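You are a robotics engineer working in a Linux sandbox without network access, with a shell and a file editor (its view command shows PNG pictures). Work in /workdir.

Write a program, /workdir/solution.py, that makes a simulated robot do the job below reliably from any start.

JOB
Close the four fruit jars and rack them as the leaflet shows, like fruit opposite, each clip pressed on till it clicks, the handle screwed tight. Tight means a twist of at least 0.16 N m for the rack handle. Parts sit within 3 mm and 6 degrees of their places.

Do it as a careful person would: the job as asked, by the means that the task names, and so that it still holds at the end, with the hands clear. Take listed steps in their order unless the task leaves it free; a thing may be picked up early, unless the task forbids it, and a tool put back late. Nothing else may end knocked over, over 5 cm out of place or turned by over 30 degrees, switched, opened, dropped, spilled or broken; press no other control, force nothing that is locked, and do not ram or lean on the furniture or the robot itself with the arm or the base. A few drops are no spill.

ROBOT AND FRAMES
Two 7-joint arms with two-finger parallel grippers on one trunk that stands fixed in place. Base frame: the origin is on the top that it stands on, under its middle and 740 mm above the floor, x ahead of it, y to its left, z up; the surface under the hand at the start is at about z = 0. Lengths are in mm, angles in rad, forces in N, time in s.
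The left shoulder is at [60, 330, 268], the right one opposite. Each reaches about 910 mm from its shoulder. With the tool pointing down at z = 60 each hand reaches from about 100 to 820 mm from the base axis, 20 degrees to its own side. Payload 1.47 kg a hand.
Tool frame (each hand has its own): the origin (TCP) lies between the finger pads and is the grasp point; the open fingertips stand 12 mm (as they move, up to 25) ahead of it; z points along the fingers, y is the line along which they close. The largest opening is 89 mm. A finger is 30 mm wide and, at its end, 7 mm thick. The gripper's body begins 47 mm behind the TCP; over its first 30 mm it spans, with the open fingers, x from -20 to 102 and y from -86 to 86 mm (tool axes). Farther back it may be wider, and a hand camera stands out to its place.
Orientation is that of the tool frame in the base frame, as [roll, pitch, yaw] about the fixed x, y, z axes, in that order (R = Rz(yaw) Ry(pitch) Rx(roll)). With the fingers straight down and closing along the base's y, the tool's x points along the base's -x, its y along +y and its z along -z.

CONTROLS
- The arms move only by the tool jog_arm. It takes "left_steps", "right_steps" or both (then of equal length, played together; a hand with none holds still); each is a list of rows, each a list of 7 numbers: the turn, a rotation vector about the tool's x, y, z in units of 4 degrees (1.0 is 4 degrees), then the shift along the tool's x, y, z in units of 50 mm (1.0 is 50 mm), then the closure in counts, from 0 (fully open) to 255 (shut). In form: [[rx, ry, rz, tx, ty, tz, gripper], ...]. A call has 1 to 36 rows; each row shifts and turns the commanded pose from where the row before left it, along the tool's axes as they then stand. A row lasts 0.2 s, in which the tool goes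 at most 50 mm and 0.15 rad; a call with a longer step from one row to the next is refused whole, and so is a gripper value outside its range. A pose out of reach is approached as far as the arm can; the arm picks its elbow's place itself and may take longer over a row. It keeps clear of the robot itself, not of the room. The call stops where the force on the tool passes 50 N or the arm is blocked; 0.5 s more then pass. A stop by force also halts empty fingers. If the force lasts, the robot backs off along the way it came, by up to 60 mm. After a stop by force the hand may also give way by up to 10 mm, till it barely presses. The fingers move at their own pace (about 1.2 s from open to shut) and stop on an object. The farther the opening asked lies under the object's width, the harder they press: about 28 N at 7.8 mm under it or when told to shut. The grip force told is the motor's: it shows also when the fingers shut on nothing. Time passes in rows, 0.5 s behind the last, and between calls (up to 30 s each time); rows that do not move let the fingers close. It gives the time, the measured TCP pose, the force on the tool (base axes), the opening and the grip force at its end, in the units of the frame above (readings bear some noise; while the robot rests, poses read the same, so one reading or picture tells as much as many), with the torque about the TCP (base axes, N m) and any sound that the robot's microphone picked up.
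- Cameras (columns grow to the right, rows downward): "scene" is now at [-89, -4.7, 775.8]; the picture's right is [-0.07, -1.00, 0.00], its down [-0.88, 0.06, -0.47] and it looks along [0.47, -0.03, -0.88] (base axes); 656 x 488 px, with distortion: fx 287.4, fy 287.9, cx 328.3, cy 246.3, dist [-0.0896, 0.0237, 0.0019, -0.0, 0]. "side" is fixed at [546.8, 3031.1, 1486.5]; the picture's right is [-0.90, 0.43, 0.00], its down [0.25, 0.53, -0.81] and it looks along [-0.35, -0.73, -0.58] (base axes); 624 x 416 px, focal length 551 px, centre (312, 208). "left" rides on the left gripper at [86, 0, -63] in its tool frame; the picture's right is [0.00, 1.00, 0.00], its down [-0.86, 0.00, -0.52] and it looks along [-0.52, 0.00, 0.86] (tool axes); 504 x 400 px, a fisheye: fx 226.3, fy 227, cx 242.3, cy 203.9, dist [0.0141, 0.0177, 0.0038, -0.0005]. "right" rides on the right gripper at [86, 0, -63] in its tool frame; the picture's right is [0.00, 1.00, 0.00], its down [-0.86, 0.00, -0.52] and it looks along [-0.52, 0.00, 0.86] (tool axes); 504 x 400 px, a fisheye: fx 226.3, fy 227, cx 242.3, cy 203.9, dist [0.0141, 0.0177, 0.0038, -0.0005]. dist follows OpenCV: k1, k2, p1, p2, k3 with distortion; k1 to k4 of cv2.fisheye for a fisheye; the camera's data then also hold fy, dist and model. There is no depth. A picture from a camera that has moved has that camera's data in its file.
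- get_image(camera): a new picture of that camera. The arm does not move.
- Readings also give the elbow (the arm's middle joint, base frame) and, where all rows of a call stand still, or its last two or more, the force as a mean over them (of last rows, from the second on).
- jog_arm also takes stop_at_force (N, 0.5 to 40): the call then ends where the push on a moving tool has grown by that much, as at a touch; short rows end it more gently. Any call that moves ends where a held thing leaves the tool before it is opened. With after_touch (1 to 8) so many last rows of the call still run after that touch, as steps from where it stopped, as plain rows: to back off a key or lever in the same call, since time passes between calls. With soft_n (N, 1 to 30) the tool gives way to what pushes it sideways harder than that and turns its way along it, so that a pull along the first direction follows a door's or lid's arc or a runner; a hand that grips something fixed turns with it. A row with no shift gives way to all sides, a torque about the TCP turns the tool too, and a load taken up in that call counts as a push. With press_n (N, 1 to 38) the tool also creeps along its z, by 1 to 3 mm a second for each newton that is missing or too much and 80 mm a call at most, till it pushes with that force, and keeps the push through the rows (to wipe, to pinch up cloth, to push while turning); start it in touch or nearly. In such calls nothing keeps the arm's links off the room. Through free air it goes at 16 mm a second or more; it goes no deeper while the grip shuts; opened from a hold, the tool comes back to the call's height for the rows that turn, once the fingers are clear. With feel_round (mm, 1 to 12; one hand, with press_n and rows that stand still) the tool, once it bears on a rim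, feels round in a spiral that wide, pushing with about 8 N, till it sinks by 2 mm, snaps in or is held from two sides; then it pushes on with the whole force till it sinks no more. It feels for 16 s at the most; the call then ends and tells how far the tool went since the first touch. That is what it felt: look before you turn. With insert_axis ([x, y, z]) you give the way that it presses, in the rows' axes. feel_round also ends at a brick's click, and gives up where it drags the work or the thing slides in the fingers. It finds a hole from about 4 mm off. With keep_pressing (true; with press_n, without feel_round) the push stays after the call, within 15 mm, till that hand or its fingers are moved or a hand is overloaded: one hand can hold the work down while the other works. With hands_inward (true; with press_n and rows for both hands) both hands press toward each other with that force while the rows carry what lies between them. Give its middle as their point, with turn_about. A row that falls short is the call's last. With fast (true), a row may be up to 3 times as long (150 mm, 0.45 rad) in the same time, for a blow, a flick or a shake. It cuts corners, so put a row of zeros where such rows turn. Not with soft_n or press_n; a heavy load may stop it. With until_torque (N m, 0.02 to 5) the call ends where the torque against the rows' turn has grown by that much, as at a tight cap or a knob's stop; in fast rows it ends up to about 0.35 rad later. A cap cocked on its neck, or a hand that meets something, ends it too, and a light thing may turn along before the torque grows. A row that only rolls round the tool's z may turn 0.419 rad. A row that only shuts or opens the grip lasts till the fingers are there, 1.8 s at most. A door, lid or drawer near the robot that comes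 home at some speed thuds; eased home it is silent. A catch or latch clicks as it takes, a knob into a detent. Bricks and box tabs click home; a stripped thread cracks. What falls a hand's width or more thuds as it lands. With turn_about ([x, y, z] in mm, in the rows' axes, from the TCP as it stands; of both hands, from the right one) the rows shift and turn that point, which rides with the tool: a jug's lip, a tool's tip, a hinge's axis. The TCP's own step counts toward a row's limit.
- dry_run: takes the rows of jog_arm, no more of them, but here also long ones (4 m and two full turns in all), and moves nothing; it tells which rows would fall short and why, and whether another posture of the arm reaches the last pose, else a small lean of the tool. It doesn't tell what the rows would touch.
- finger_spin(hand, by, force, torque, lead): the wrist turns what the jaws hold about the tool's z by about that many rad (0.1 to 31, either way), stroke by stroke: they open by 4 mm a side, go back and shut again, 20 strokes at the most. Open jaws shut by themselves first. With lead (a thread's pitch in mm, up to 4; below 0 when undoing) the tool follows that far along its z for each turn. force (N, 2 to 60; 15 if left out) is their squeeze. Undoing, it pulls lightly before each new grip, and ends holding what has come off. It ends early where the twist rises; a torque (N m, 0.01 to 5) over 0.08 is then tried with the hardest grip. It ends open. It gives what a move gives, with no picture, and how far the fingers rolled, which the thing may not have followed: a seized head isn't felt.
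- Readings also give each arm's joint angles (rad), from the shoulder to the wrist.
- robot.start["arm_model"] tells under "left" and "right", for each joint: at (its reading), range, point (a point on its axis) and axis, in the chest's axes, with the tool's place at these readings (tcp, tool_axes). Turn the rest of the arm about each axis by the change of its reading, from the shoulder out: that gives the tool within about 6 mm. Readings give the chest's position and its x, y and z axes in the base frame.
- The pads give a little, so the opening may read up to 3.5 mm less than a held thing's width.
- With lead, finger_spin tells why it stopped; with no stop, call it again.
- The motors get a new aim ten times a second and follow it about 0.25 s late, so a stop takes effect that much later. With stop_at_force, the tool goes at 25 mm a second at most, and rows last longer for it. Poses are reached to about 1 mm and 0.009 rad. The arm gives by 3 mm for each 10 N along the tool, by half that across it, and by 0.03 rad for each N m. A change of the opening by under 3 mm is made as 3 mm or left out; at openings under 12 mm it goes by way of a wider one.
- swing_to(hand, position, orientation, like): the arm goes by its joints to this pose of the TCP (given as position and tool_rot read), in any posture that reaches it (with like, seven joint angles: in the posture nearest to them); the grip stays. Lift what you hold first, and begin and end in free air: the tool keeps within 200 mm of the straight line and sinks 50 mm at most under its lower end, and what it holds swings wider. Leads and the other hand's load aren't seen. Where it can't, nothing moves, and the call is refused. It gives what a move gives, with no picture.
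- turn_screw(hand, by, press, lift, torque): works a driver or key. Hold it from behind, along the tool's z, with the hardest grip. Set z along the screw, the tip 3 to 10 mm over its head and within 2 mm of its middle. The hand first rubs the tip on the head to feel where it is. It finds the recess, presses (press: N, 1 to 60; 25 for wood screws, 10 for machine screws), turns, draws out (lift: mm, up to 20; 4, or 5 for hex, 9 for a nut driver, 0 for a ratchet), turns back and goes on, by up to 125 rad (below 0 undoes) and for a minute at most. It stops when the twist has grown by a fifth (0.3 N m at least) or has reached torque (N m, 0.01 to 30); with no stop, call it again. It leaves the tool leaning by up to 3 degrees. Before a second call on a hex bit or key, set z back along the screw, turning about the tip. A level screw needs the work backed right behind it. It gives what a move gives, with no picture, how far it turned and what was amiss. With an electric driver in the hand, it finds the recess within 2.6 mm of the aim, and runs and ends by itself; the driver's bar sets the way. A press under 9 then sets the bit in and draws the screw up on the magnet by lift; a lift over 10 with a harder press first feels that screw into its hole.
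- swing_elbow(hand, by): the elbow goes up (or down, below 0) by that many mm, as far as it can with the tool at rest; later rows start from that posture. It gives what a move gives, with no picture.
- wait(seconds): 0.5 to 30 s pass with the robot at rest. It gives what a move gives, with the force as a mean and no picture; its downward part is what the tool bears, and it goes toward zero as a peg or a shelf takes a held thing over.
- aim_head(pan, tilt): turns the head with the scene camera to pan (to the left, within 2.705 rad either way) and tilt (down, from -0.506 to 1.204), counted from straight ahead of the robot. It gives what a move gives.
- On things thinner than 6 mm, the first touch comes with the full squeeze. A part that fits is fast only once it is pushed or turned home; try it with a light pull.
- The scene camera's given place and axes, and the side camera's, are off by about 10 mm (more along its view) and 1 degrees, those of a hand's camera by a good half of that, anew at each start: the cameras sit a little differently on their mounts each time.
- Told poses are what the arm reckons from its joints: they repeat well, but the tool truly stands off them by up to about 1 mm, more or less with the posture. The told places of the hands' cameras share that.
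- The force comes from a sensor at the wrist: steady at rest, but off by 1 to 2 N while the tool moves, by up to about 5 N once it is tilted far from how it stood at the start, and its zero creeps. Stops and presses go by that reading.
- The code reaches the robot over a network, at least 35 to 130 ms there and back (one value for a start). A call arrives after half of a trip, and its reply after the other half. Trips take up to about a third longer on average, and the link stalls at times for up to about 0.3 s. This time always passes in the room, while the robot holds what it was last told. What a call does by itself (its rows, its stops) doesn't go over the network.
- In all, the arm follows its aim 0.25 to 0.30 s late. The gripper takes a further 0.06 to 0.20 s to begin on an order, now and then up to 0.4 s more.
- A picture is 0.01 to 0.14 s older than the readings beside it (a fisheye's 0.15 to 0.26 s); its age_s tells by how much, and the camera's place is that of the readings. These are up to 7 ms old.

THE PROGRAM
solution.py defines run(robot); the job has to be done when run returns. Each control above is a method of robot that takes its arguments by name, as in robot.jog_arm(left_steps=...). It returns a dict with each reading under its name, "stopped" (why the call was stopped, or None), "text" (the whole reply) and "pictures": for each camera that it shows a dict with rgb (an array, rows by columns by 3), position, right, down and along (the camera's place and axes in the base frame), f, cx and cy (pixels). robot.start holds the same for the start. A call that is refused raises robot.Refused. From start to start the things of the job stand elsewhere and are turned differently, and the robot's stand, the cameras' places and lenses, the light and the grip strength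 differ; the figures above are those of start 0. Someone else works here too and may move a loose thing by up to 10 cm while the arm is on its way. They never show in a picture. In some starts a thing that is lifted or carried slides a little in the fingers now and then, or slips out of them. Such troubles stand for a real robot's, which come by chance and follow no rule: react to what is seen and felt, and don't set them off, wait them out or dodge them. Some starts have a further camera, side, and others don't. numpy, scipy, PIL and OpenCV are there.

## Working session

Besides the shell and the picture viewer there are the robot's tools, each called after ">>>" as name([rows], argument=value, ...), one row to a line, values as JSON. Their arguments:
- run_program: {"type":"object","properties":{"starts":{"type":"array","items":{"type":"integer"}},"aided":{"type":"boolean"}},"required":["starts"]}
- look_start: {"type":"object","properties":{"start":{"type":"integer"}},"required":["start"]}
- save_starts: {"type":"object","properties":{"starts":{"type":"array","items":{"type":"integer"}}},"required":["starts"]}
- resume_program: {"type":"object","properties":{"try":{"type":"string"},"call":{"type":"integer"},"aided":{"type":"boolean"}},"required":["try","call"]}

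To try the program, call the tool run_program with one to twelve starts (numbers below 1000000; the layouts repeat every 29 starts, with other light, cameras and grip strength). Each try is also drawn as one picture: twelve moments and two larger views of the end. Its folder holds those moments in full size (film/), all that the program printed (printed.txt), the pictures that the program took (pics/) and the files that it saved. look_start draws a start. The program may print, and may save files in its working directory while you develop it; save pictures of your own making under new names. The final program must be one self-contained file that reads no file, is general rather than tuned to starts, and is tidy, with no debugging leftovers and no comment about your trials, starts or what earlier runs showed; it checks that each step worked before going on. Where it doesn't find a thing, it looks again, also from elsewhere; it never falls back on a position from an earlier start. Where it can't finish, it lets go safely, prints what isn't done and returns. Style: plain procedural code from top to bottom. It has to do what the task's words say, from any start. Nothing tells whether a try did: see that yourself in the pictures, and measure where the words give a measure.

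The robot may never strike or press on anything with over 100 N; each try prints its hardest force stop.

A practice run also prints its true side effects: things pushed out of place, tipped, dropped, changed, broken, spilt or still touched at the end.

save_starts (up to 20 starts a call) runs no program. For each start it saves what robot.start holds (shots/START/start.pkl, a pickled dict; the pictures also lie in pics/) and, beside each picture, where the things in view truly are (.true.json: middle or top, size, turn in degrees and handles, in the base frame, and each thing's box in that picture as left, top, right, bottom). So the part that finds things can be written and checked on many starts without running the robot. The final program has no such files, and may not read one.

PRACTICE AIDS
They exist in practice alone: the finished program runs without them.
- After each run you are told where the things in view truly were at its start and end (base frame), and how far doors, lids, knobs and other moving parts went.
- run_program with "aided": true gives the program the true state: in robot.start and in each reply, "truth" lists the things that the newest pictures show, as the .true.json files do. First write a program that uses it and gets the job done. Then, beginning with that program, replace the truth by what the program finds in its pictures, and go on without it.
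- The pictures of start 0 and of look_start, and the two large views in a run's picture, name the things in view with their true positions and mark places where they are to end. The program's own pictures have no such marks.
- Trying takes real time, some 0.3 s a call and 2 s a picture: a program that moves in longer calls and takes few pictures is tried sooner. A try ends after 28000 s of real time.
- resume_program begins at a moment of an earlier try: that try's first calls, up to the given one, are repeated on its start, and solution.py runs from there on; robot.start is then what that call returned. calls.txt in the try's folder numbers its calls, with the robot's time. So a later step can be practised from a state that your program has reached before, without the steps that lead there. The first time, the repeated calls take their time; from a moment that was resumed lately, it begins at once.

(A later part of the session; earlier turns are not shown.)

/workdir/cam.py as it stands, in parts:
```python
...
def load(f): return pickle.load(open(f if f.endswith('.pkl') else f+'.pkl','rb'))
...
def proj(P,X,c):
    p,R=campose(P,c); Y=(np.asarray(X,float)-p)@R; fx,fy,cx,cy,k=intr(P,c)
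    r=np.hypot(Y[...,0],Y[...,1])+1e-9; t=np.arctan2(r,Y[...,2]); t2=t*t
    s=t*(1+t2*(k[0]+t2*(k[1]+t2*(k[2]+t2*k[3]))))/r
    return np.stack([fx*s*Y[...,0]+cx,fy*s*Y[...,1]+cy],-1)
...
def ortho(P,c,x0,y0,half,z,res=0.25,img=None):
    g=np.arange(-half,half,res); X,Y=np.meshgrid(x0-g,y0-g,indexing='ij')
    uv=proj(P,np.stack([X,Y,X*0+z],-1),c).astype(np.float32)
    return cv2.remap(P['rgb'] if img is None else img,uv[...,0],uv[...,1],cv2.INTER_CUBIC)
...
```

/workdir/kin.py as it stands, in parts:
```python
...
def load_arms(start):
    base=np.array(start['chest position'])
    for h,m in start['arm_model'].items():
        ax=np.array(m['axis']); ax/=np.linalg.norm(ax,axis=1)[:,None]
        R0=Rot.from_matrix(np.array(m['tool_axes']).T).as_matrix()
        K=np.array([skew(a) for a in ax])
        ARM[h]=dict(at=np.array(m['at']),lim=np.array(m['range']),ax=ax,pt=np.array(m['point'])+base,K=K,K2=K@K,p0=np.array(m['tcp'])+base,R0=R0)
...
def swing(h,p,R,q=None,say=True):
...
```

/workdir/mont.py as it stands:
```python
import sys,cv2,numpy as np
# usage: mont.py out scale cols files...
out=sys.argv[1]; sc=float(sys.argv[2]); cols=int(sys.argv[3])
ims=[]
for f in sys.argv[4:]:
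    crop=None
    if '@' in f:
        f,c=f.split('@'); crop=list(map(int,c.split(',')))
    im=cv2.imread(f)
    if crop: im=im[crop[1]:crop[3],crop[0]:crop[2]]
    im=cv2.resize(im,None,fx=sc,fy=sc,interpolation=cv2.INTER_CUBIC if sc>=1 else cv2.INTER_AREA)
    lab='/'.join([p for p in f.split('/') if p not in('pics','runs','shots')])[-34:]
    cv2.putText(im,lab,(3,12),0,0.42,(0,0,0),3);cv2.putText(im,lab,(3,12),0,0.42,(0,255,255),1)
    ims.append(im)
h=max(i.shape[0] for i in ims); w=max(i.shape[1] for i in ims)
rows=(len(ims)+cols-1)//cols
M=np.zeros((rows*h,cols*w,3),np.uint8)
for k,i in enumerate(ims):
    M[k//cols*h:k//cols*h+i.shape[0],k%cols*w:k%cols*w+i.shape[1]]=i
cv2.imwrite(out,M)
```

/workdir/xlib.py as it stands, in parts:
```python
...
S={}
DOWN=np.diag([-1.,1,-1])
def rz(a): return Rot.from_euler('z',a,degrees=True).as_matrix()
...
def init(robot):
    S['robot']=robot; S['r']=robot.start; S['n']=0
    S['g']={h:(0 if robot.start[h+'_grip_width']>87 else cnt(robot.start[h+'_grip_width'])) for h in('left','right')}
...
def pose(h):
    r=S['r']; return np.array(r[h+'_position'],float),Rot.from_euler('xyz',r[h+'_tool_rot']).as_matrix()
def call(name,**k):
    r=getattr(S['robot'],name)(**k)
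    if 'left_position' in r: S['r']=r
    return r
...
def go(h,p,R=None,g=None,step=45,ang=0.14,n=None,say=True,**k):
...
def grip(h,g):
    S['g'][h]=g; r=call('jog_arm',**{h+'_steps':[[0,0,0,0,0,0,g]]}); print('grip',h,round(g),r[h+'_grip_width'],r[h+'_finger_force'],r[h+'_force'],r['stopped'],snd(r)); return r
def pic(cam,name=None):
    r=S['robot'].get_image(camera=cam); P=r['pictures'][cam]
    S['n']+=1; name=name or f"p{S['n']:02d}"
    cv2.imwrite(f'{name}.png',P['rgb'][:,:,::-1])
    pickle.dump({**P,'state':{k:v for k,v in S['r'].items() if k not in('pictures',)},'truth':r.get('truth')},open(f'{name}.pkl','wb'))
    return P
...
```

View /workdir/v/a.png

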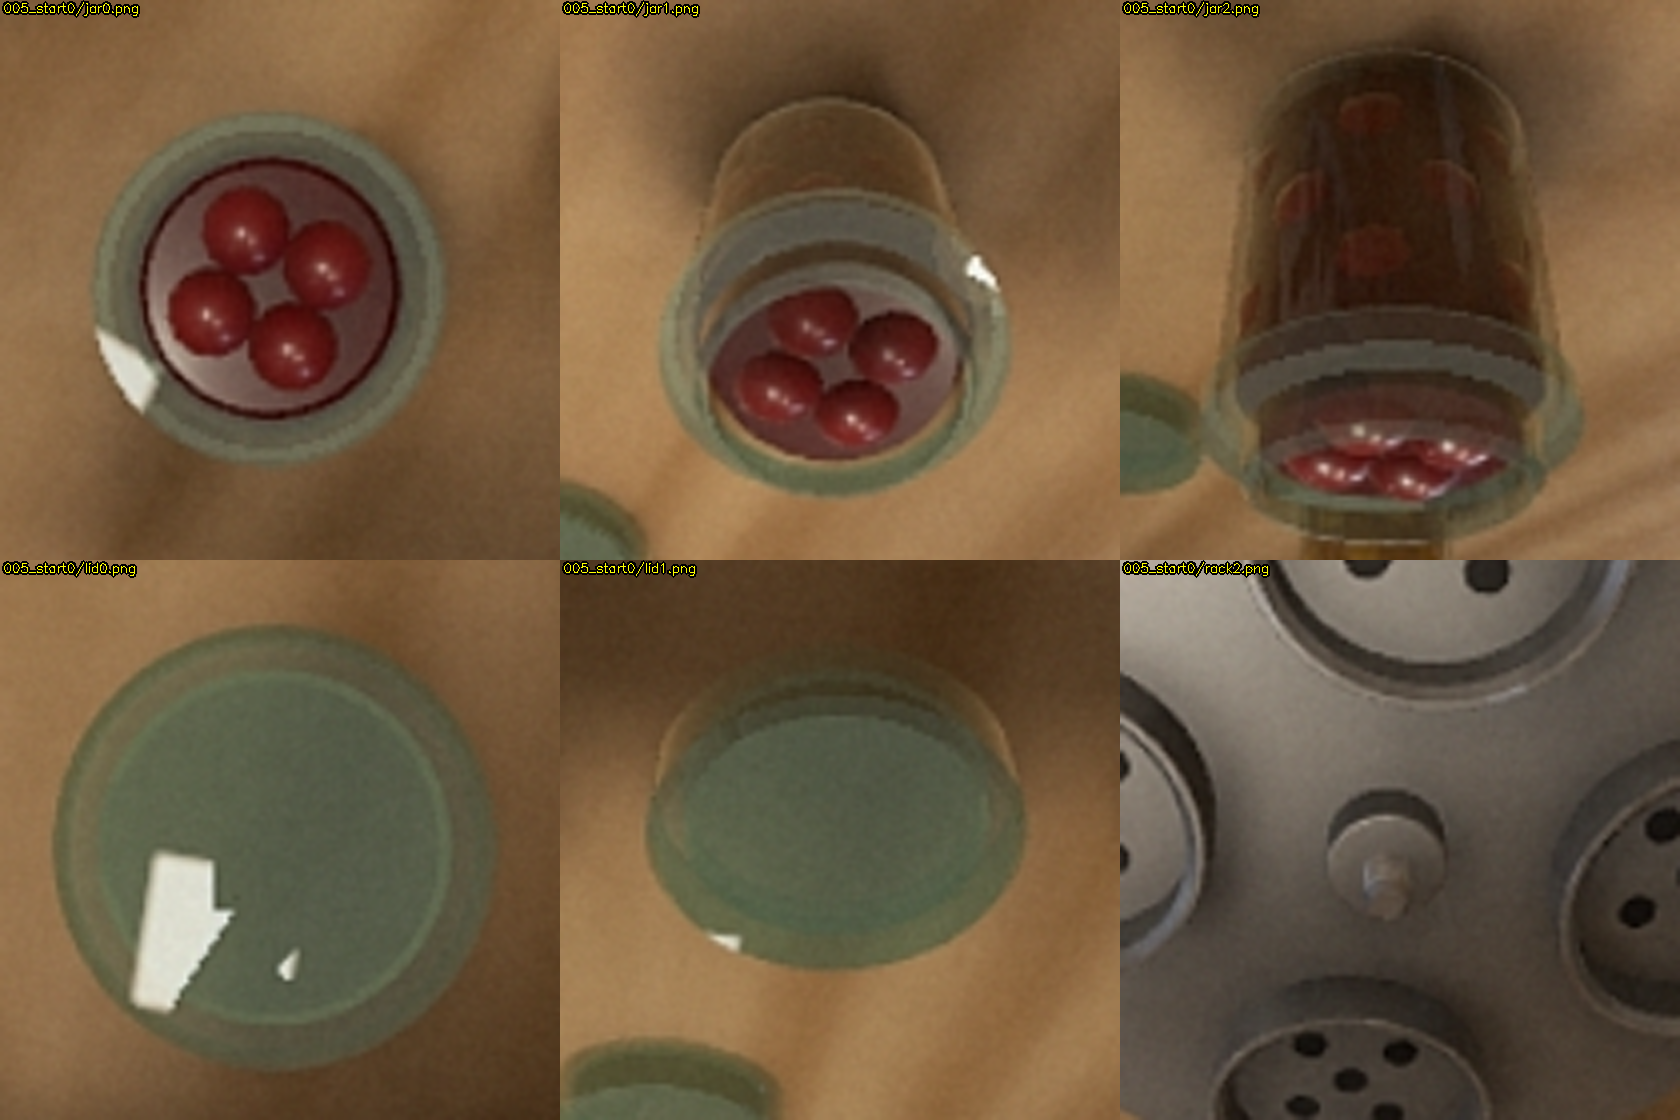

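```bash
cd /workdir; cat >> cam.py <<'E'
def circ(x,y,z,r,n=72):
    a=np.linspace(0,2*np.pi,n); return np.stack([x+r*np.cos(a),y+r*np.sin(a),z+0*a],1)
def over(P,c,curves,cen,half=70,sc=4,gain=1.3,dots=True):
    u=np.round(proj(P,cen,c)).astype(int); x0,y0=u-half
    M=np.float32([[sc,0,-x0*sc+sc/2-.5],[0,sc,-y0*sc+sc/2-.5]])
    im=cv2.warpAffine(P['rgb'][:,:,::-1].copy(),M,(2*half*sc,2*half*sc),flags=cv2.INTER_CUBIC)
    im=np.clip(im*float(gain),0,255).astype(np.uint8)
    cols=[(0,255,255),(255,255,0),(255,0,255),(0,255,0),(0,0,255),(255,100,0)]
    for k,C in enumerate(curves):
        v=proj(P,C,c)@M[:,:2].T+M[:,2]
        for q in v: cv2.circle(im,tuple(np.round(q*4).astype(int)),4,cols[k%6],-1,cv2.LINE_AA,2)
    return im
def grid(ims,cols,out):
    h=max(i.shape[0] for i in ims); w=max(i.shape[1] for i in ims)
    M=np.zeros((-(-len(ims)//cols)*h,cols*w,3),np.uint8)
    for k,i in enumerate(ims): M[k//cols*h:k//cols*h+i.shape[0],k%cols*w:k%cols*w+i.shape[1]]=i
    cv2.imwrite(out,M)
E
cat > m1.py <<'E'
from cam import *
c=np.load('c0.npy'); R='runs/005_start0/'
ims=[]
x,y=228.3,-5
for n in('jar0','jar1','jar2'):
    ims.append(over(load(R+n),c,[circ(x,y,0,26,40),circ(x,y,55,29,40),circ(x,y,60,29,40),circ(x,y,69,22,40)],[x,y,45],65))
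x,y=412.8,-77
for n in('rack2','rack8','rack4'):
    a=np.radians(-92+45+180); sx,sy=x+62.2*np.cos(a),y+62.2*np.sin(a)
    ims.append(over(load(R+n),c,[circ(x,y,5,10,24),circ(x,y,17,10,24),circ(x,y,29,4,16),circ(sx,sy,19,28,40),circ(sx,sy,19,31,40),circ(x,y,5,97,80)],[(x+sx)/2,(y+sy)/2,15],65))
grid(ims,3,'v/a.png')
E
python3 m1.py
```

```text
(no output)
```

View /workdir/v/a.png

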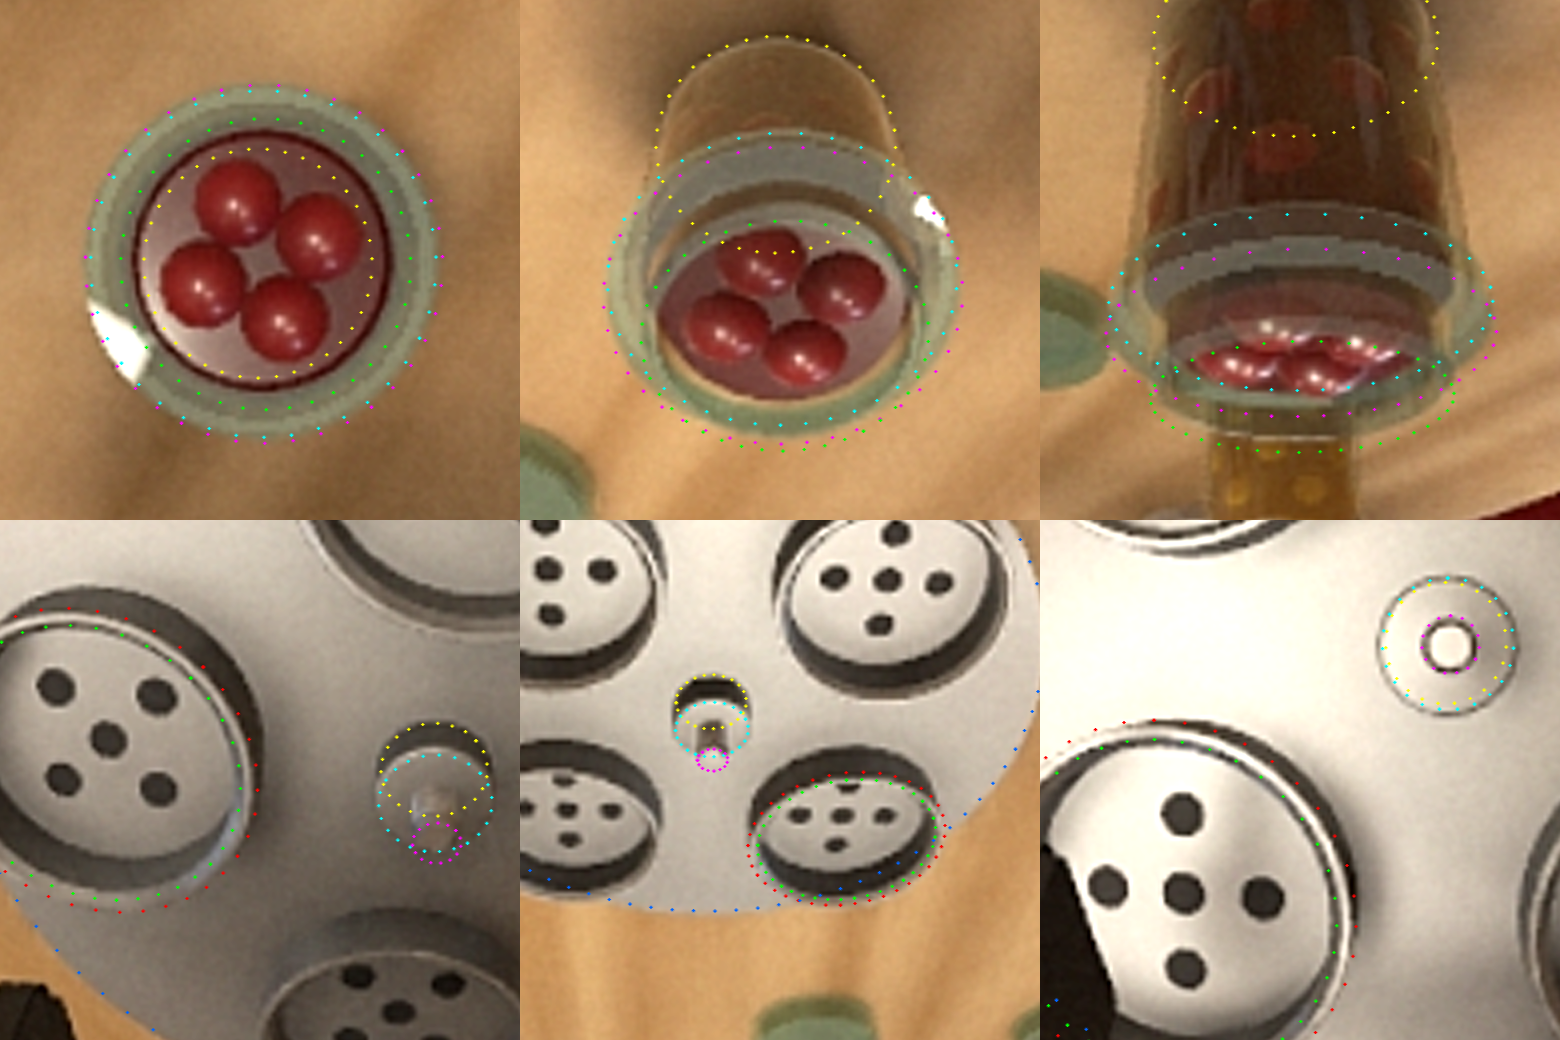

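```bash
cd /workdir; cat > m2.py <<'E'
from cam import *
c=np.load('c0.npy'); R='runs/005_start0/'
ims=[]
def ticks(im,half,res,x0,y0):
    im=np.ascontiguousarray(np.clip(im[:,:,::-1]*1.4,0,255).astype(np.uint8))
    for k in range(-200,200,10):
        t=int((half-k)/res)
        if 0<=t<im.shape[0]:
            cv2.line(im,(t,0),(t,8),(0,255,255));cv2.line(im,(0,t),(8,t),(0,255,255))
            if k%20==0: cv2.putText(im,str(y0+k),(t-14,20),0,.35,(0,255,255)); cv2.putText(im,str(x0+k),(10,t+4),0,.35,(0,255,255))
    return im
for n,z in((R+'clip0',16),(R+'clip1',16),('runs/004_start0/clip',16)):
    ims.append(ticks(ortho(load(n),c,504,-257,45,z,0.18),45,.18,504,-257))
for n,z in((R+'han1',9),(R+'han0',9),('runs/004_start0/handle',9)):
    ims.append(ticks(ortho(load(n),c,510,-460,100,z,0.4),100,.4,510,-460))
grid(ims,3,'v/a.png')
E
python3 m2.py
```

```text
(no output)
```

View /workdir/v/a.png

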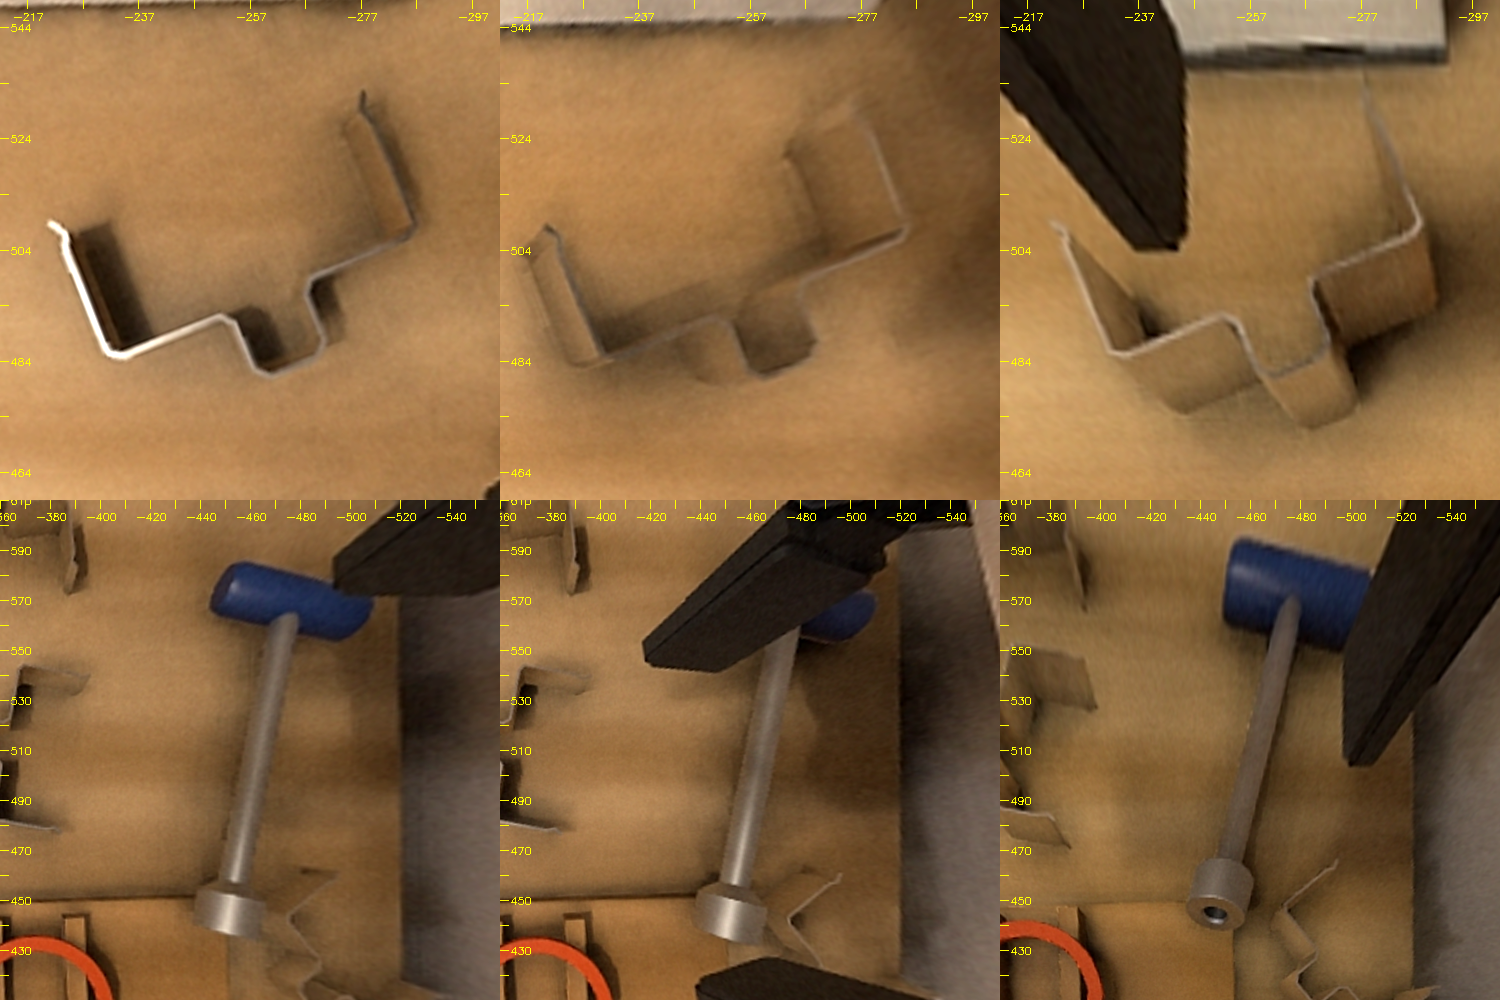

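```bash
cd /workdir
cat > x3.py <<'E'
def extra(r): return [l for l in r['text'].split('\n') if l.split(':')[0] not in r or 'out of' in l]
def touch(h,dz,f=4,**k):
    p,R=pose(h); r=go(h,p-[0,0,dz],R,step=2,stop_at_force=f,say=False,**k); print('touch',r[h+'_position'],r[h+'_force'],r[h+'_grip_width'],r['stopped'],extra(r)); return r
def up(h,dz): p,R=pose(h); return go(h,p+[0,0,dz],R)
def run(robot):
    init(robot); load_arms(robot.start); h='right'
    swing('left',[330,330,330],rz(-90)@DOWN)
    swing(h,[400,-200,300],rz(-60)@DOWN)
    swing(h,[250,-170,120],rz(-90)@DOWN)
    swing(h,[250,-170,35],rz(-90)@DOWN)
    for g in(0,30,60,90,120,150,180,210,235,255):
        grip(h,g); go(h,[250,-170,30],say=False); touch(h,22,3); go(h,[250,-170,35],say=False)
    go(h,[250,-170,150],g=0)
    O=np.array([-1,-1,0])
    a=np.radians(-93+45+180); sock=np.array([412.8+62.2*np.cos(a),-77+62.2*np.sin(a),0]); print(sock)
    Rj=rz(-48)@DOWN
    swing(h,O+[229,-4,130],Rj); go(h,O+[229,-4,62]); grip(h,150); pic(h,'j1'); up(h,80); pic(h,'j2'); print(call('wait',seconds=.5)['right_force'])
    swing(h,sock+[0,0,140],Rj); go(h,sock+[0,0,85]); pic(h,'j3'); touch(h,25,6); grip(h,40); up(h,70); r=robot.get_image(camera='scene'); print(r['truth'][:2])
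    pic(h,'j4')
    Rr=rz(0)@rz(180)@DOWN
    swing(h,O+[319,-286,120],Rr); go(h,O+[319,-286,50]); pic(h,'r0'); go(h,O+[319,-286,37])
    for g in(88,96,104): grip(h,g); pic(h,f'r1_{g}')
    up(h,100); pic(h,'r2')
E
cat xlib.py kin.py x3.py > solution.py
```

```text
(no output)
```

>>> run_program(starts=[0], aided=true)

```text
start 0: the program ran to its end; ended at 90 s after 72 calls; force stops 0; side effects: none; picture: runs/006_start0/film.png
truly, at the start (base frame, mm): preserving rack middle [414.0, -76.0, 15.0], turned -93.0 degrees; cherry jar middle [229.0, -4.0, 35.0], turned 7.0 degrees; rubber ring middle [319.0, -286.0, 18.0], turned -89.0 degrees; glass lid middle [245.0, 129.0, 7.0], turned 82.0 degrees; yellow plum jar middle [141.0, -62.0, 35.0], turned -44.0 degrees; rubber ring middle [321.0, -376.0, 18.0], turned -89.0 degrees; glass lid middle [281.0, 316.0, 7.0], turned -94.0 degrees; cherry jar middle [424.0, 327.0, 35.0], turned -137.0 degrees; rubber ring middle [409.0, -284.0, 18.0], turned -89.0 degrees; glass lid middle [368.0, 116.0, 7.0], turned 90.0 degrees; yellow plum jar middle [147.0, 145.0, 35.0], turned 39.0 degrees; rubber ring middle [411.0, -374.0, 18.0], turned -89.0 degrees; glass lid middle [390.0, 220.0, 7.0], turned -173.0 degrees; spring clip middle [598.0, -358.0, 8.0], turned 96.0 degrees; spring clip middle [504.0, -257.0, 8.0], turned -68.0 degrees; spring clip middle [426.0, -494.0, 8.0], turned -141.0 degrees
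truly, at the end (base frame, mm): preserving rack middle [414.0, -76.0, 15.0], turned -93.0 degrees; cherry jar middle [374.0, -31.0, 43.0], turned 7.0 degrees; rubber ring middle [319.0, -287.0, 18.0], turned -89.0 degrees; glass lid middle [245.0, 129.0, 7.0], turned 82.0 degrees; yellow plum jar middle [141.0, -62.0, 35.0], turned -44.0 degrees; rubber ring middle [321.0, -376.0, 18.0], turned -89.0 degrees; glass lid middle [281.0, 316.0, 7.0], turned -94.0 degrees; cherry jar middle [424.0, 327.0, 35.0], turned -137.0 degrees; rubber ring middle [409.0, -284.0, 18.0], turned -89.0 degrees; glass lid middle [368.0, 116.0, 7.0], turned 90.0 degrees; yellow plum jar middle [147.0, 145.0, 35.0], turned 39.0 degrees; rubber ring middle [411.0, -374.0, 18.0], turned -89.0 degrees; glass lid middle [390.0, 220.0, 7.0], turned -173.0 degrees; spring clip middle [598.0, -358.0, 8.0], turned 96.0 degrees; spring clip middle [504.0, -257.0, 8.0], turned -68.0 degrees; spring clip middle [426.0, -494.0, 8.0], turned -141.0 degrees
6, -169.9, 23.9] [-0.1, 0.5, 0.5] 0.0 stopped in row 5 (right hand): the force on the tool changed by as much as was asked; the commanded pose now lies on the row's line, as far along as the tool got []
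go right -> [ 250. -170.  150.] err [ 0.1  0.1 -0.1] rot [0.11 0.07 0.  ] F [-0.3, 0.2, 0.2] w 72.8 ff 0.0 stop None []
[371.18007628 -30.77639186   0.        ]
swing right [228  -5 130] err [ 0.4 -0.4 -0.5] rot [ 0.02 -0.02 -0.11] q [ 1.09 -0.2   0.    2.56 -0.    0.78 -1.21] dq [-0.03  0.    0.03  0.    0.01 -0.   -0.01] t 2.2 None []
go right -> [228.  -5.  62.] err [-0.5  1.   0.5] rot [-0.   -0.    0.06] F [-0.4, 0.3, 0.3] w 88.7 ff 0.0 stop None []
grip right 150 56.8 28.1 [-1.1, -1.1, 1.1] None []
go right -> [227.4  -4.2 142.8] err [-0.1 -0.7  0. ] rot [0. 0. 0.] F [-0.1, 0.3, -2.6] w 56.8 ff 27.4 stop None []
[-0.5, 0.1, -2.6]
swing right [371. -31. 140.] err [-0.6  0.2  0.9] rot [-0.06  0.07  0.01] q [ 0.77 -0.01  0.    2.32 -0.    0.83 -1.54] dq [ 0.12 -0.   -0.12 -0.   -0.    0.    0.  ] t 2.0 None []
go right -> [371.2 -30.8  85. ] err [ 0.6  0.4 -0.2] rot [ 0.    0.   -0.11] F [-0.5, 0.4, -2.2] w 56.8 ff 28.3 stop None []
touch [372.4, -30.4, 70.8] [-0.5, 0.4, -2.0] 56.8 stopped in row 11 (right hand): the force on the tool changed by as much as was asked; the commanded pose now lies on the row's line, as far along as the tool got []
grip right 40 75.1 0.1 [-0.6, 0.3, 0.0] None []
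go right -> [372.2 -30.6 140.8] err [-0.1 -0.5 -0.1] rot [ 0.    0.   -0.11] F [-0.6, 0.2, 0.2] w 75.1 ff 0.1 stop None []
[{'name': 'preserving rack', 'centre': [414.0, -76.0, 15.0], 'size': [194.0, 194.0, 29.0], 'yaw': -93.0, 'tilt': 0, 'foot_top_z': [0.0, 29.0]}, {'name': 'cherry jar', 'centre': [374.0, -31.0, 43.0], 'size': [58.0, 58.0, 69.0], 'yaw': 7.0, 'tilt': 0, 'foot_top_z': [8.0, 77.0]}]
swing right [ 318 -287  120] err [-0.2 -0.1  0.2] rot [-0.09  0.    0.  ] q [ 0.17 -0.59  0.    2.9  -0.    0.83  0.17] dq [ 0. -0. -0. -0. -0.  0.  0.] t 3.0 None []
go right -> [ 318. -287.   50.] err [-0.5  0.1  0.4] rot [ 0.11  0.11 -0.11] F [-0.3, 0.5, -0.1] w 75.1 ff 0.0 stop None []
go right -> [ 318. -287.   37.] err [ 0.4  0.  -0.3] rot [-0.   -0.11  0.11] F [-0.6, 0.0, 0.1] w 75.1 ff 0.0 stop None []
grip right 88 58.0 0.0 [-0.8, 0.0, 0.2] None []
grip right 96 55.6 0.9 [-0.7, 0.0, 0.2] None []
grip right 104 52.9 1.4 [-0.7, 0.1, 0.2] None []
go right -> [ 318.4 -287.   136.7] err [0.8 0.  0. ] rot [ 0.01 -0.17 -0.11] F [-0.2, 0.2, 0.1] w 52.4 ff 0.0 stop None []
```

```bash
cd /workdir; R=runs/006_start0; grep -E "^(grip|touch)" $R/printed.txt | head -20| cut -c1-62 | paste - - ; python3 mont.py v/a.png 1 3 $R/{j1,j3,j4,r1_88,r1_104,r2}.png; tail -22 $R/calls.txt | paste - - - -
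```

```text
grip right 0 88.7 0.0 [-0.2, 0.0, 0.2] None []	touch [250.0, -169.5, 11.8] [-0.5, -0.1, 0.6] 88.7 stopped in 
grip right 30 78.0 0.1 [-0.5, -0.1, 0.3] None []	touch [250.8, -170.0, 15.8] [-0.2, 0.2, 0.8] 78.0 stopped in r
grip right 60 68.0 0.0 [-0.3, -0.3, 0.1] None []	touch [250.9, -169.5, 18.8] [-0.4, 0.2, 1.3] 68.0 stopped in r
grip right 90 58.0 0.1 [-0.2, 0.3, -0.1] None []	touch [250.5, -169.0, 21.2] [0.2, 0.4, 0.7] 58.0 stopped in ro
grip right 120 46.8 0.1 [-0.4, 0.1, -0.1] None []	touch [250.4, -169.7, 23.1] [-0.4, 0.2, 0.8] 46.8 stopped in r
grip right 150 36.7 0.1 [-0.2, 0.1, 0.1] None []	touch [250.3, -169.8, 23.9] [-0.2, 0.2, 1.0] 36.7 stopped in r
grip right 180 26.0 0.1 [-0.4, 0.3, 0.2] None []	touch [250.8, -169.2, 24.5] [-0.2, 0.5, 0.4] 26.0 stopped in r
grip right 210 16.0 0.1 [-0.4, 0.1, 0.2] None []	touch [250.8, -169.8, 24.9] [-0.3, 0.2, 0.9] 16.0 stopped in r
grip right 235 6.0 0.0 [-0.4, 0.1, 0.4] None []	touch [251.2, -169.7, 24.3] [-0.7, 0.3, 0.6] 6.0 stopped in ro
grip right 255 0.0 22.5 [-0.3, 0.1, 0.1] None []	touch [250.6, -169.9, 23.9] [-0.1, 0.5, 0.5] 0.0 stopped in ro
51 69.9 s get_image	52 71.0 s wait	53 73.0 s swing_to	54 74.8 s jog_arm
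55 74.9 s get_image	56 77.6 s jog_arm	57 78.8 s jog_arm	58 80.0 s jog_arm
59 80.1 s get_image	60 80.2 s get_image	61 83.0 s swing_to	62 84.0 s jog_arm
63 84.1 s get_image	64 85.0 s jog_arm	65 86.2 s jog_arm	66 86.3 s get_image
67 87.7 s jog_arm	68 87.8 s get_image	69 88.8 s jog_arm	70 88.9 s get_image
71 90.1 s jog_arm	72 90.2 s get_image		
```

View /workdir/v/a.png

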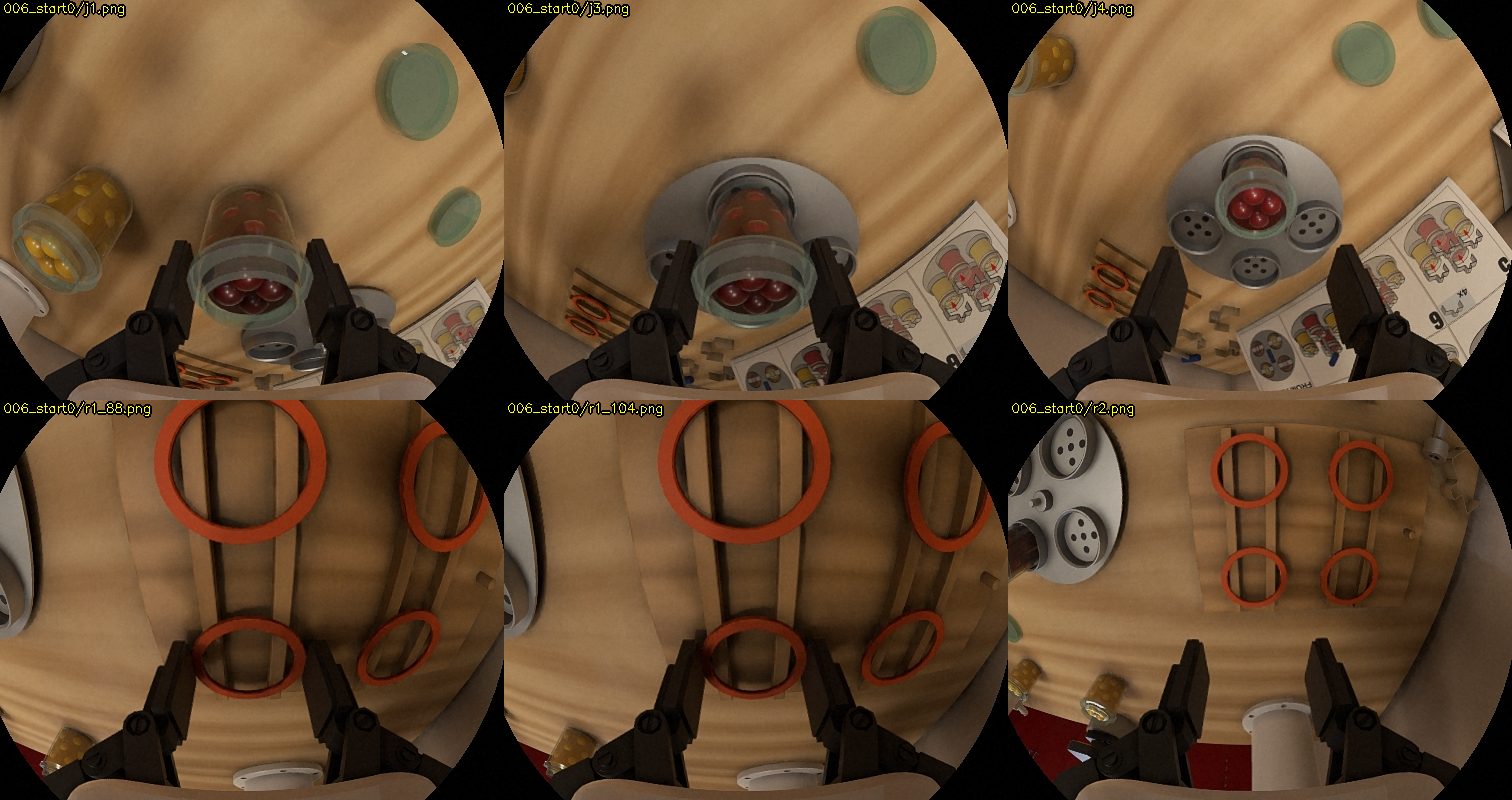

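```bash
cd /workdir
cat >> xlib.py <<'E'
def extra(r): return [l for l in r['text'].split('\n') if l.split(':')[0] not in r or 'out of' in l]
def touch(h,dz,f=4,**k):
    p,R=pose(h); r=go(h,p-[0,0,dz],R,step=2,stop_at_force=f,say=False,**k); print('touch',r[h+'_position'],r[h+'_force'],r[h+'_grip_width'],(r['stopped'] or '')[:70],extra(r)); return r
def up(h,dz): p,R=pose(h); return go(h,p+[0,0,dz],R)
def tru(*idx):
    t=S['robot'].get_image(camera='scene')['truth']
    for i in idx: print('   TRUE',t[i])
E
cat > x4.py <<'E'
def run(robot):
    init(robot); load_arms(robot.start); h='right'
    O=np.array([-1,-1,0]); sock=np.array([372.5,-31,0])
    go(h,O+[319,-286,32],g=40)
    for g in(88,98,107): grip(h,g)
    pic(h,'r1'); up(h,100); pic(h,'r2')
    Rj=rz(-48)@DOWN
    swing(h,[340,-170,170],rz(-100)@DOWN)
    swing(h,sock+[0,0,130],Rj); pic(h,'r3'); go(h,sock+[0,0,100]); pic(h,'r4'); touch(h,20,3); pic(h,'r5'); grip(h,60); pic(h,'r6'); up(h,60); pic(h,'r7'); tru(1,2)
    swing(h,O+[368,116,120],Rj); go(h,O+[368,116,24],g=40); grip(h,130); pic(h,'l1'); up(h,120); pic(h,'l2')
    swing(h,sock+[0,0,140],Rj); go(h,sock+[0,0,108]); pic(h,'l3'); touch(h,20,4); pic(h,'l4'); grip(h,50); up(h,60); pic(h,'l5'); tru(1,2,9)
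E
cat xlib.py kin.py x4.py > solution.py
```

```text
(no output)
```

>>> resume_program(try="runs/006_start0", call=63, aided=true)

```text
start 0: the program ran to its end; ended at 113 s after 34 calls; force stops 0; side effects: none; picture: runs/007_start0/film.png
truly, at the start (base frame, mm): preserving rack middle [414.0, -76.0, 15.0], turned -93.0 degrees; cherry jar middle [229.0, -4.0, 35.0], turned 7.0 degrees; rubber ring middle [319.0, -286.0, 18.0], turned -89.0 degrees; glass lid middle [245.0, 129.0, 7.0], turned 82.0 degrees; yellow plum jar middle [141.0, -62.0, 35.0], turned -44.0 degrees; rubber ring middle [321.0, -376.0, 18.0], turned -89.0 degrees; glass lid middle [281.0, 316.0, 7.0], turned -94.0 degrees; cherry jar middle [424.0, 327.0, 35.0], turned -137.0 degrees; rubber ring middle [409.0, -284.0, 18.0], turned -89.0 degrees; glass lid middle [368.0, 116.0, 7.0], turned 90.0 degrees; yellow plum jar middle [147.0, 145.0, 35.0], turned 39.0 degrees; rubber ring middle [411.0, -374.0, 18.0], turned -89.0 degrees; glass lid middle [390.0, 220.0, 7.0], turned -173.0 degrees; spring clip middle [598.0, -358.0, 8.0], turned 96.0 degrees; spring clip middle [504.0, -257.0, 8.0], turned -68.0 degrees; spring clip middle [426.0, -494.0, 8.0], turned -141.0 degrees
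truly, at the end (base frame, mm): preserving rack middle [414.0, -76.0, 15.0], turned -93.0 degrees; cherry jar middle [374.0, -30.0, 43.0], turned 7.0 degrees; rubber ring middle [319.0, -289.0, 18.0], turned -91.0 degrees; glass lid middle [245.0, 129.0, 7.0], turned 82.0 degrees; yellow plum jar middle [141.0, -62.0, 35.0], turned -44.0 degrees; rubber ring middle [321.0, -376.0, 18.0], turned -89.0 degrees; glass lid middle [281.0, 316.0, 7.0], turned -94.0 degrees; cherry jar middle [424.0, 327.0, 35.0], turned -137.0 degrees; rubber ring middle [409.0, -284.0, 18.0], turned -89.0 degrees; glass lid middle [373.0, -30.0, 75.0], turned 91.0 degrees; yellow plum jar middle [147.0, 145.0, 35.0], turned 39.0 degrees; rubber ring middle [411.0, -374.0, 18.0], turned -89.0 degrees; glass lid middle [390.0, 220.0, 7.0], turned -173.0 degrees; spring clip middle [598.0, -358.0, 8.0], turned 96.0 degrees; spring clip middle [504.0, -257.0, 8.0], turned -68.0 degrees; spring clip middle [426.0, -494.0, 8.0], turned -141.0 degrees
4 -0.2] rot [-0.08  0.22  0.33] q [ 0.52 -0.44  0.    2.64 -0.    0.94 -0.88] dq [ 0.01  0.01 -0.01 -0.01 -0.    0.   -0.  ] t 2.1 None []
swing right [372. -31. 130.] err [0.2 0.3 0.4] rot [-0.23 -0.09  0.07] q [ 0.76  0.02  0.    2.33 -0.    0.8  -1.54] dq [-0.04  0.    0.04 -0.   -0.    0.    0.  ] t 1.6 None []
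go right -> [372.5 -31.  100. ] err [0.  0.1 0. ] rot [ 0.17 -0.02 -0.17] F [-0.5, 0.0, 0.4] w 51.2 ff 0.0 stop None []
touch [372.5, -31.0, 89.8] [-0.5, -0.1, 0.6] 51.2 stopped in row 7 (right hand): the force on the tool changed by as muc []
grip right 60 68.3 0.1 [-0.3, 0.0, 0.2] None []
go right -> [372.5 -31.  149.8] err [-0.3 -0.3 -0.2] rot [-0.04 -0.04 -0.  ] F [-0.4, -0.2, 0.1] w 68.3 ff 0.0 stop None []
   TRUE {'name': 'cherry jar', 'centre': [374.0, -31.0, 43.0], 'size': [58.0, 58.0, 69.0], 'yaw': 7.0, 'tilt': 0, 'foot_top_z': [8.0, 77.0]}
   TRUE {'name': 'rubber ring', 'centre': [319.0, -289.0, 18.0], 'size': [57.0, 57.0, 3.0], 'yaw': -91.0, 'tilt': 0, 'foot_top_z': [16.0, 19.0]}
swing right [367 115 120] err [-0.6  0.4 -0.8] rot [-0.19 -0.05 -0.11] q [ 0.97  0.35  0.    1.91 -0.    0.88 -1.34] dq [-0.03  0.    0.04 -0.   -0.02  0.    0.02] t 1.6 None []
go right -> [367. 115.  24.] err [0.4 0.  1.2] rot [0. 0. 0.] F [-0.3, 0.1, 0.3] w 75.1 ff 0.0 stop None []
grip right 130 56.8 28.1 [-0.5, 0.2, 0.6] None []
go right -> [367.3 114.9 145.4] err [-0.1 -0.9 -0.2] rot [0.21 0.19 0.  ] F [-0.3, 0.5, -0.4] w 56.8 ff 27.8 stop None []
swing right [372. -31. 140.] err [ 0.3 -0.1  0.6] rot [-0.02 -0.14  0.01] q [ 0.76 -0.    0.    2.32 -0.    0.83 -1.54] dq [-0.02 -0.    0.02 -0.   -0.    0.    0.  ] t 1.4 None []
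go right -> [372.5 -31.  108. ] err [-0.8 -0.1 -0.5] rot [0. 0. 0.] F [-0.4, -0.2, -0.3] w 56.8 ff 27.9 stop None []
touch [372.8, -30.5, 93.2] [-0.6, -0.1, 0.6] 56.8 stopped in row 10 (right hand): the force on the tool changed by as mu []
grip right 50 70.7 0.1 [-0.5, 0.0, 0.2] None []
go right -> [372.7 -30.5 153.2] err [-0.9 -0.9  0.2] rot [ 0.05 -0.05  0.  ] F [-0.5, -0.1, -0.2] w 70.7 ff 0.1 stop None []
   TRUE {'name': 'cherry jar', 'centre': [374.0, -30.0, 43.0], 'size': [58.0, 58.0, 69.0], 'yaw': 7.0, 'tilt': 0, 'foot_top_z': [8.0, 77.0]}
   TRUE {'name': 'rubber ring', 'centre': [319.0, -289.0, 18.0], 'size': [57.0, 57.0, 3.0], 'yaw': -91.0, 'tilt': 0, 'foot_top_z': [16.0, 19.0]}
   TRUE {'name': 'glass lid', 'centre': [373.0, -30.0, 75.0], 'size': [57.0, 57.0, 14.0], 'yaw': 91.0, 'tilt': 0, 'foot_top_z': [68.0, 82.0]}
```

```bash
cd /workdir; R=runs/007_start0; head -6 $R/printed.txt |cut -c1-200; python3 mont.py v/a.png 2.2 3 $R/{r1,r2,l1,l3,l4,l5}.png@140,170,370,370
```

```text
go right -> [ 318. -287.   32.] err [0.7 0.2 0. ] rot [-0.   -0.11 -0.11] F [-0.7, 0.1, 0.0] w 75.1 ff 0.0 stop None []
grip right 88 58.0 0.0 [-0.6, 0.1, 0.1] None []
grip right 98 55.6 0.9 [-0.7, 0.1, 0.1] None []
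grip right 107 51.7 0.8 [-0.5, 0.1, 0.3] None []
go right -> [ 318.7 -286.8  132. ] err [ 0.5  0.  -0.3] rot [-0.07 -0.23 -0.11] F [-0.4, 0.1, 0.0] w 51.7 ff 1.1 stop None []
swing right [ 340 -170  170] err [ 0.5  0.4 -0.2] rot [-0.08  0.22  0.33] q [ 0.52 -0.44  0.    2.64 -0.    0.94 -0.88] dq [ 0.01  0.01 -0.01 -0.01 -0.    0.   -0.  ] t 2.1 None []
```

View /workdir/v/a.png

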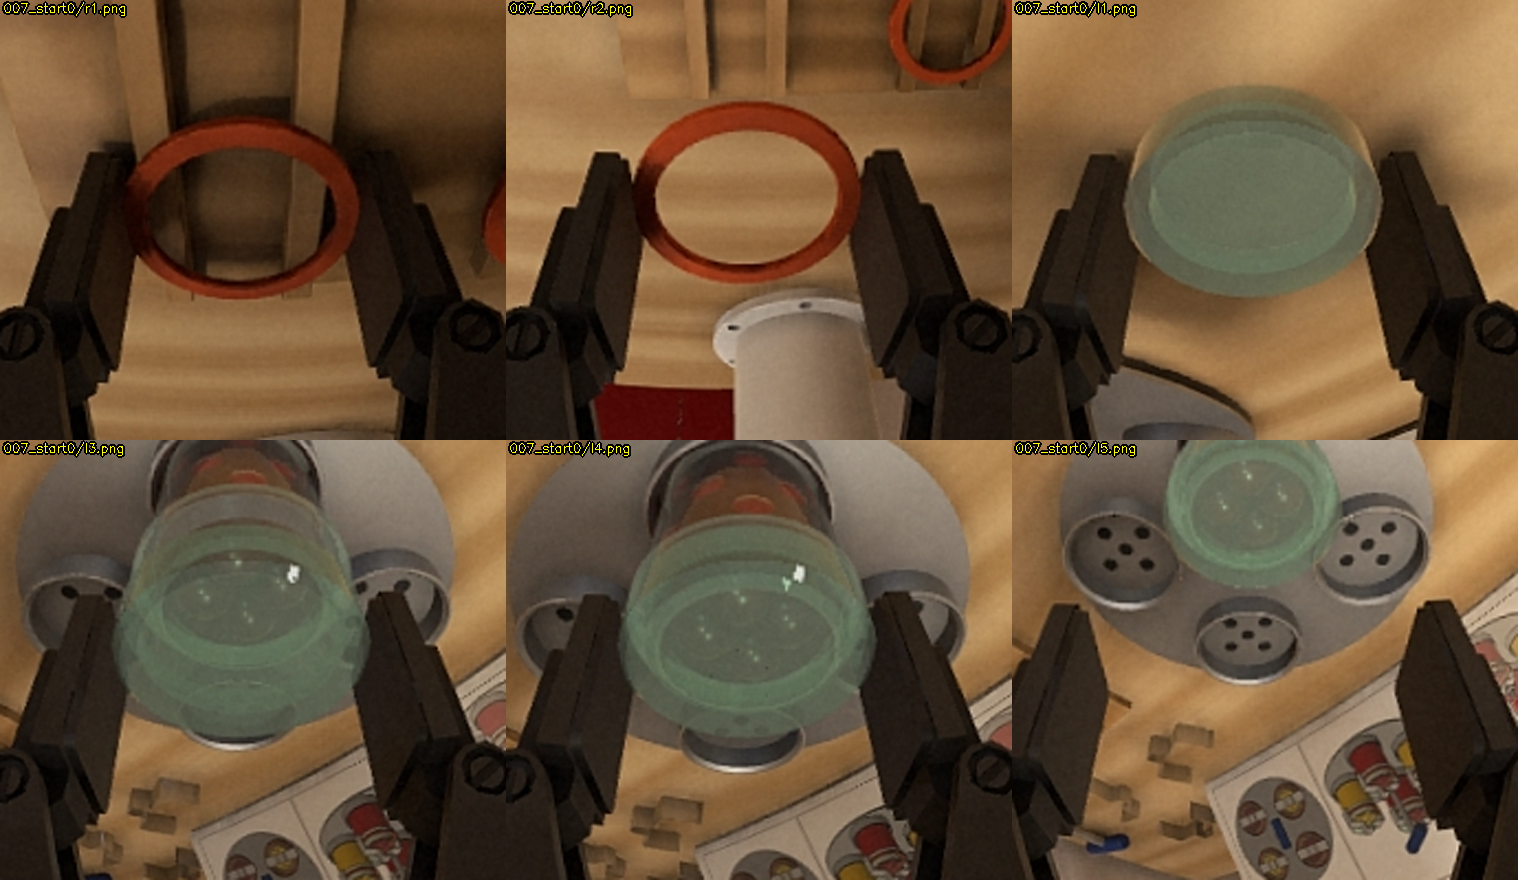

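```bash
cd /workdir; cat > x4.py <<'E'
def ring():
    t=S['r']['truth'][2]; print('   ring',t['centre'],t['tilt'],t['yaw'],t['size'],S['r']['right_grip_width'],S['r']['right_finger_force'])
def run(robot):
    init(robot); load_arms(robot.start); h='right'
    O=np.array([-1,-1,0]); sock=np.array([372.5,-31,0])
    go(h,O+[319,-286,32],g=40)
    for g in(88,98,107): grip(h,g)
    ring(); up(h,10); ring()
    for k in range(4): call('wait',seconds=1); ring()
    go(h,O+[329,-286,42]); ring(); go(h,O+[319,-286,42]); ring()
    for g in(117,127,137,147,165): grip(h,g); ring(); call('wait',seconds=2); ring(); pic(h,f'g{g}')
    go(h,O+[319,-286,32]); grip(h,40); ring()
E
cat xlib.py kin.py x4.py > solution.py
```

```text
(no output)
```

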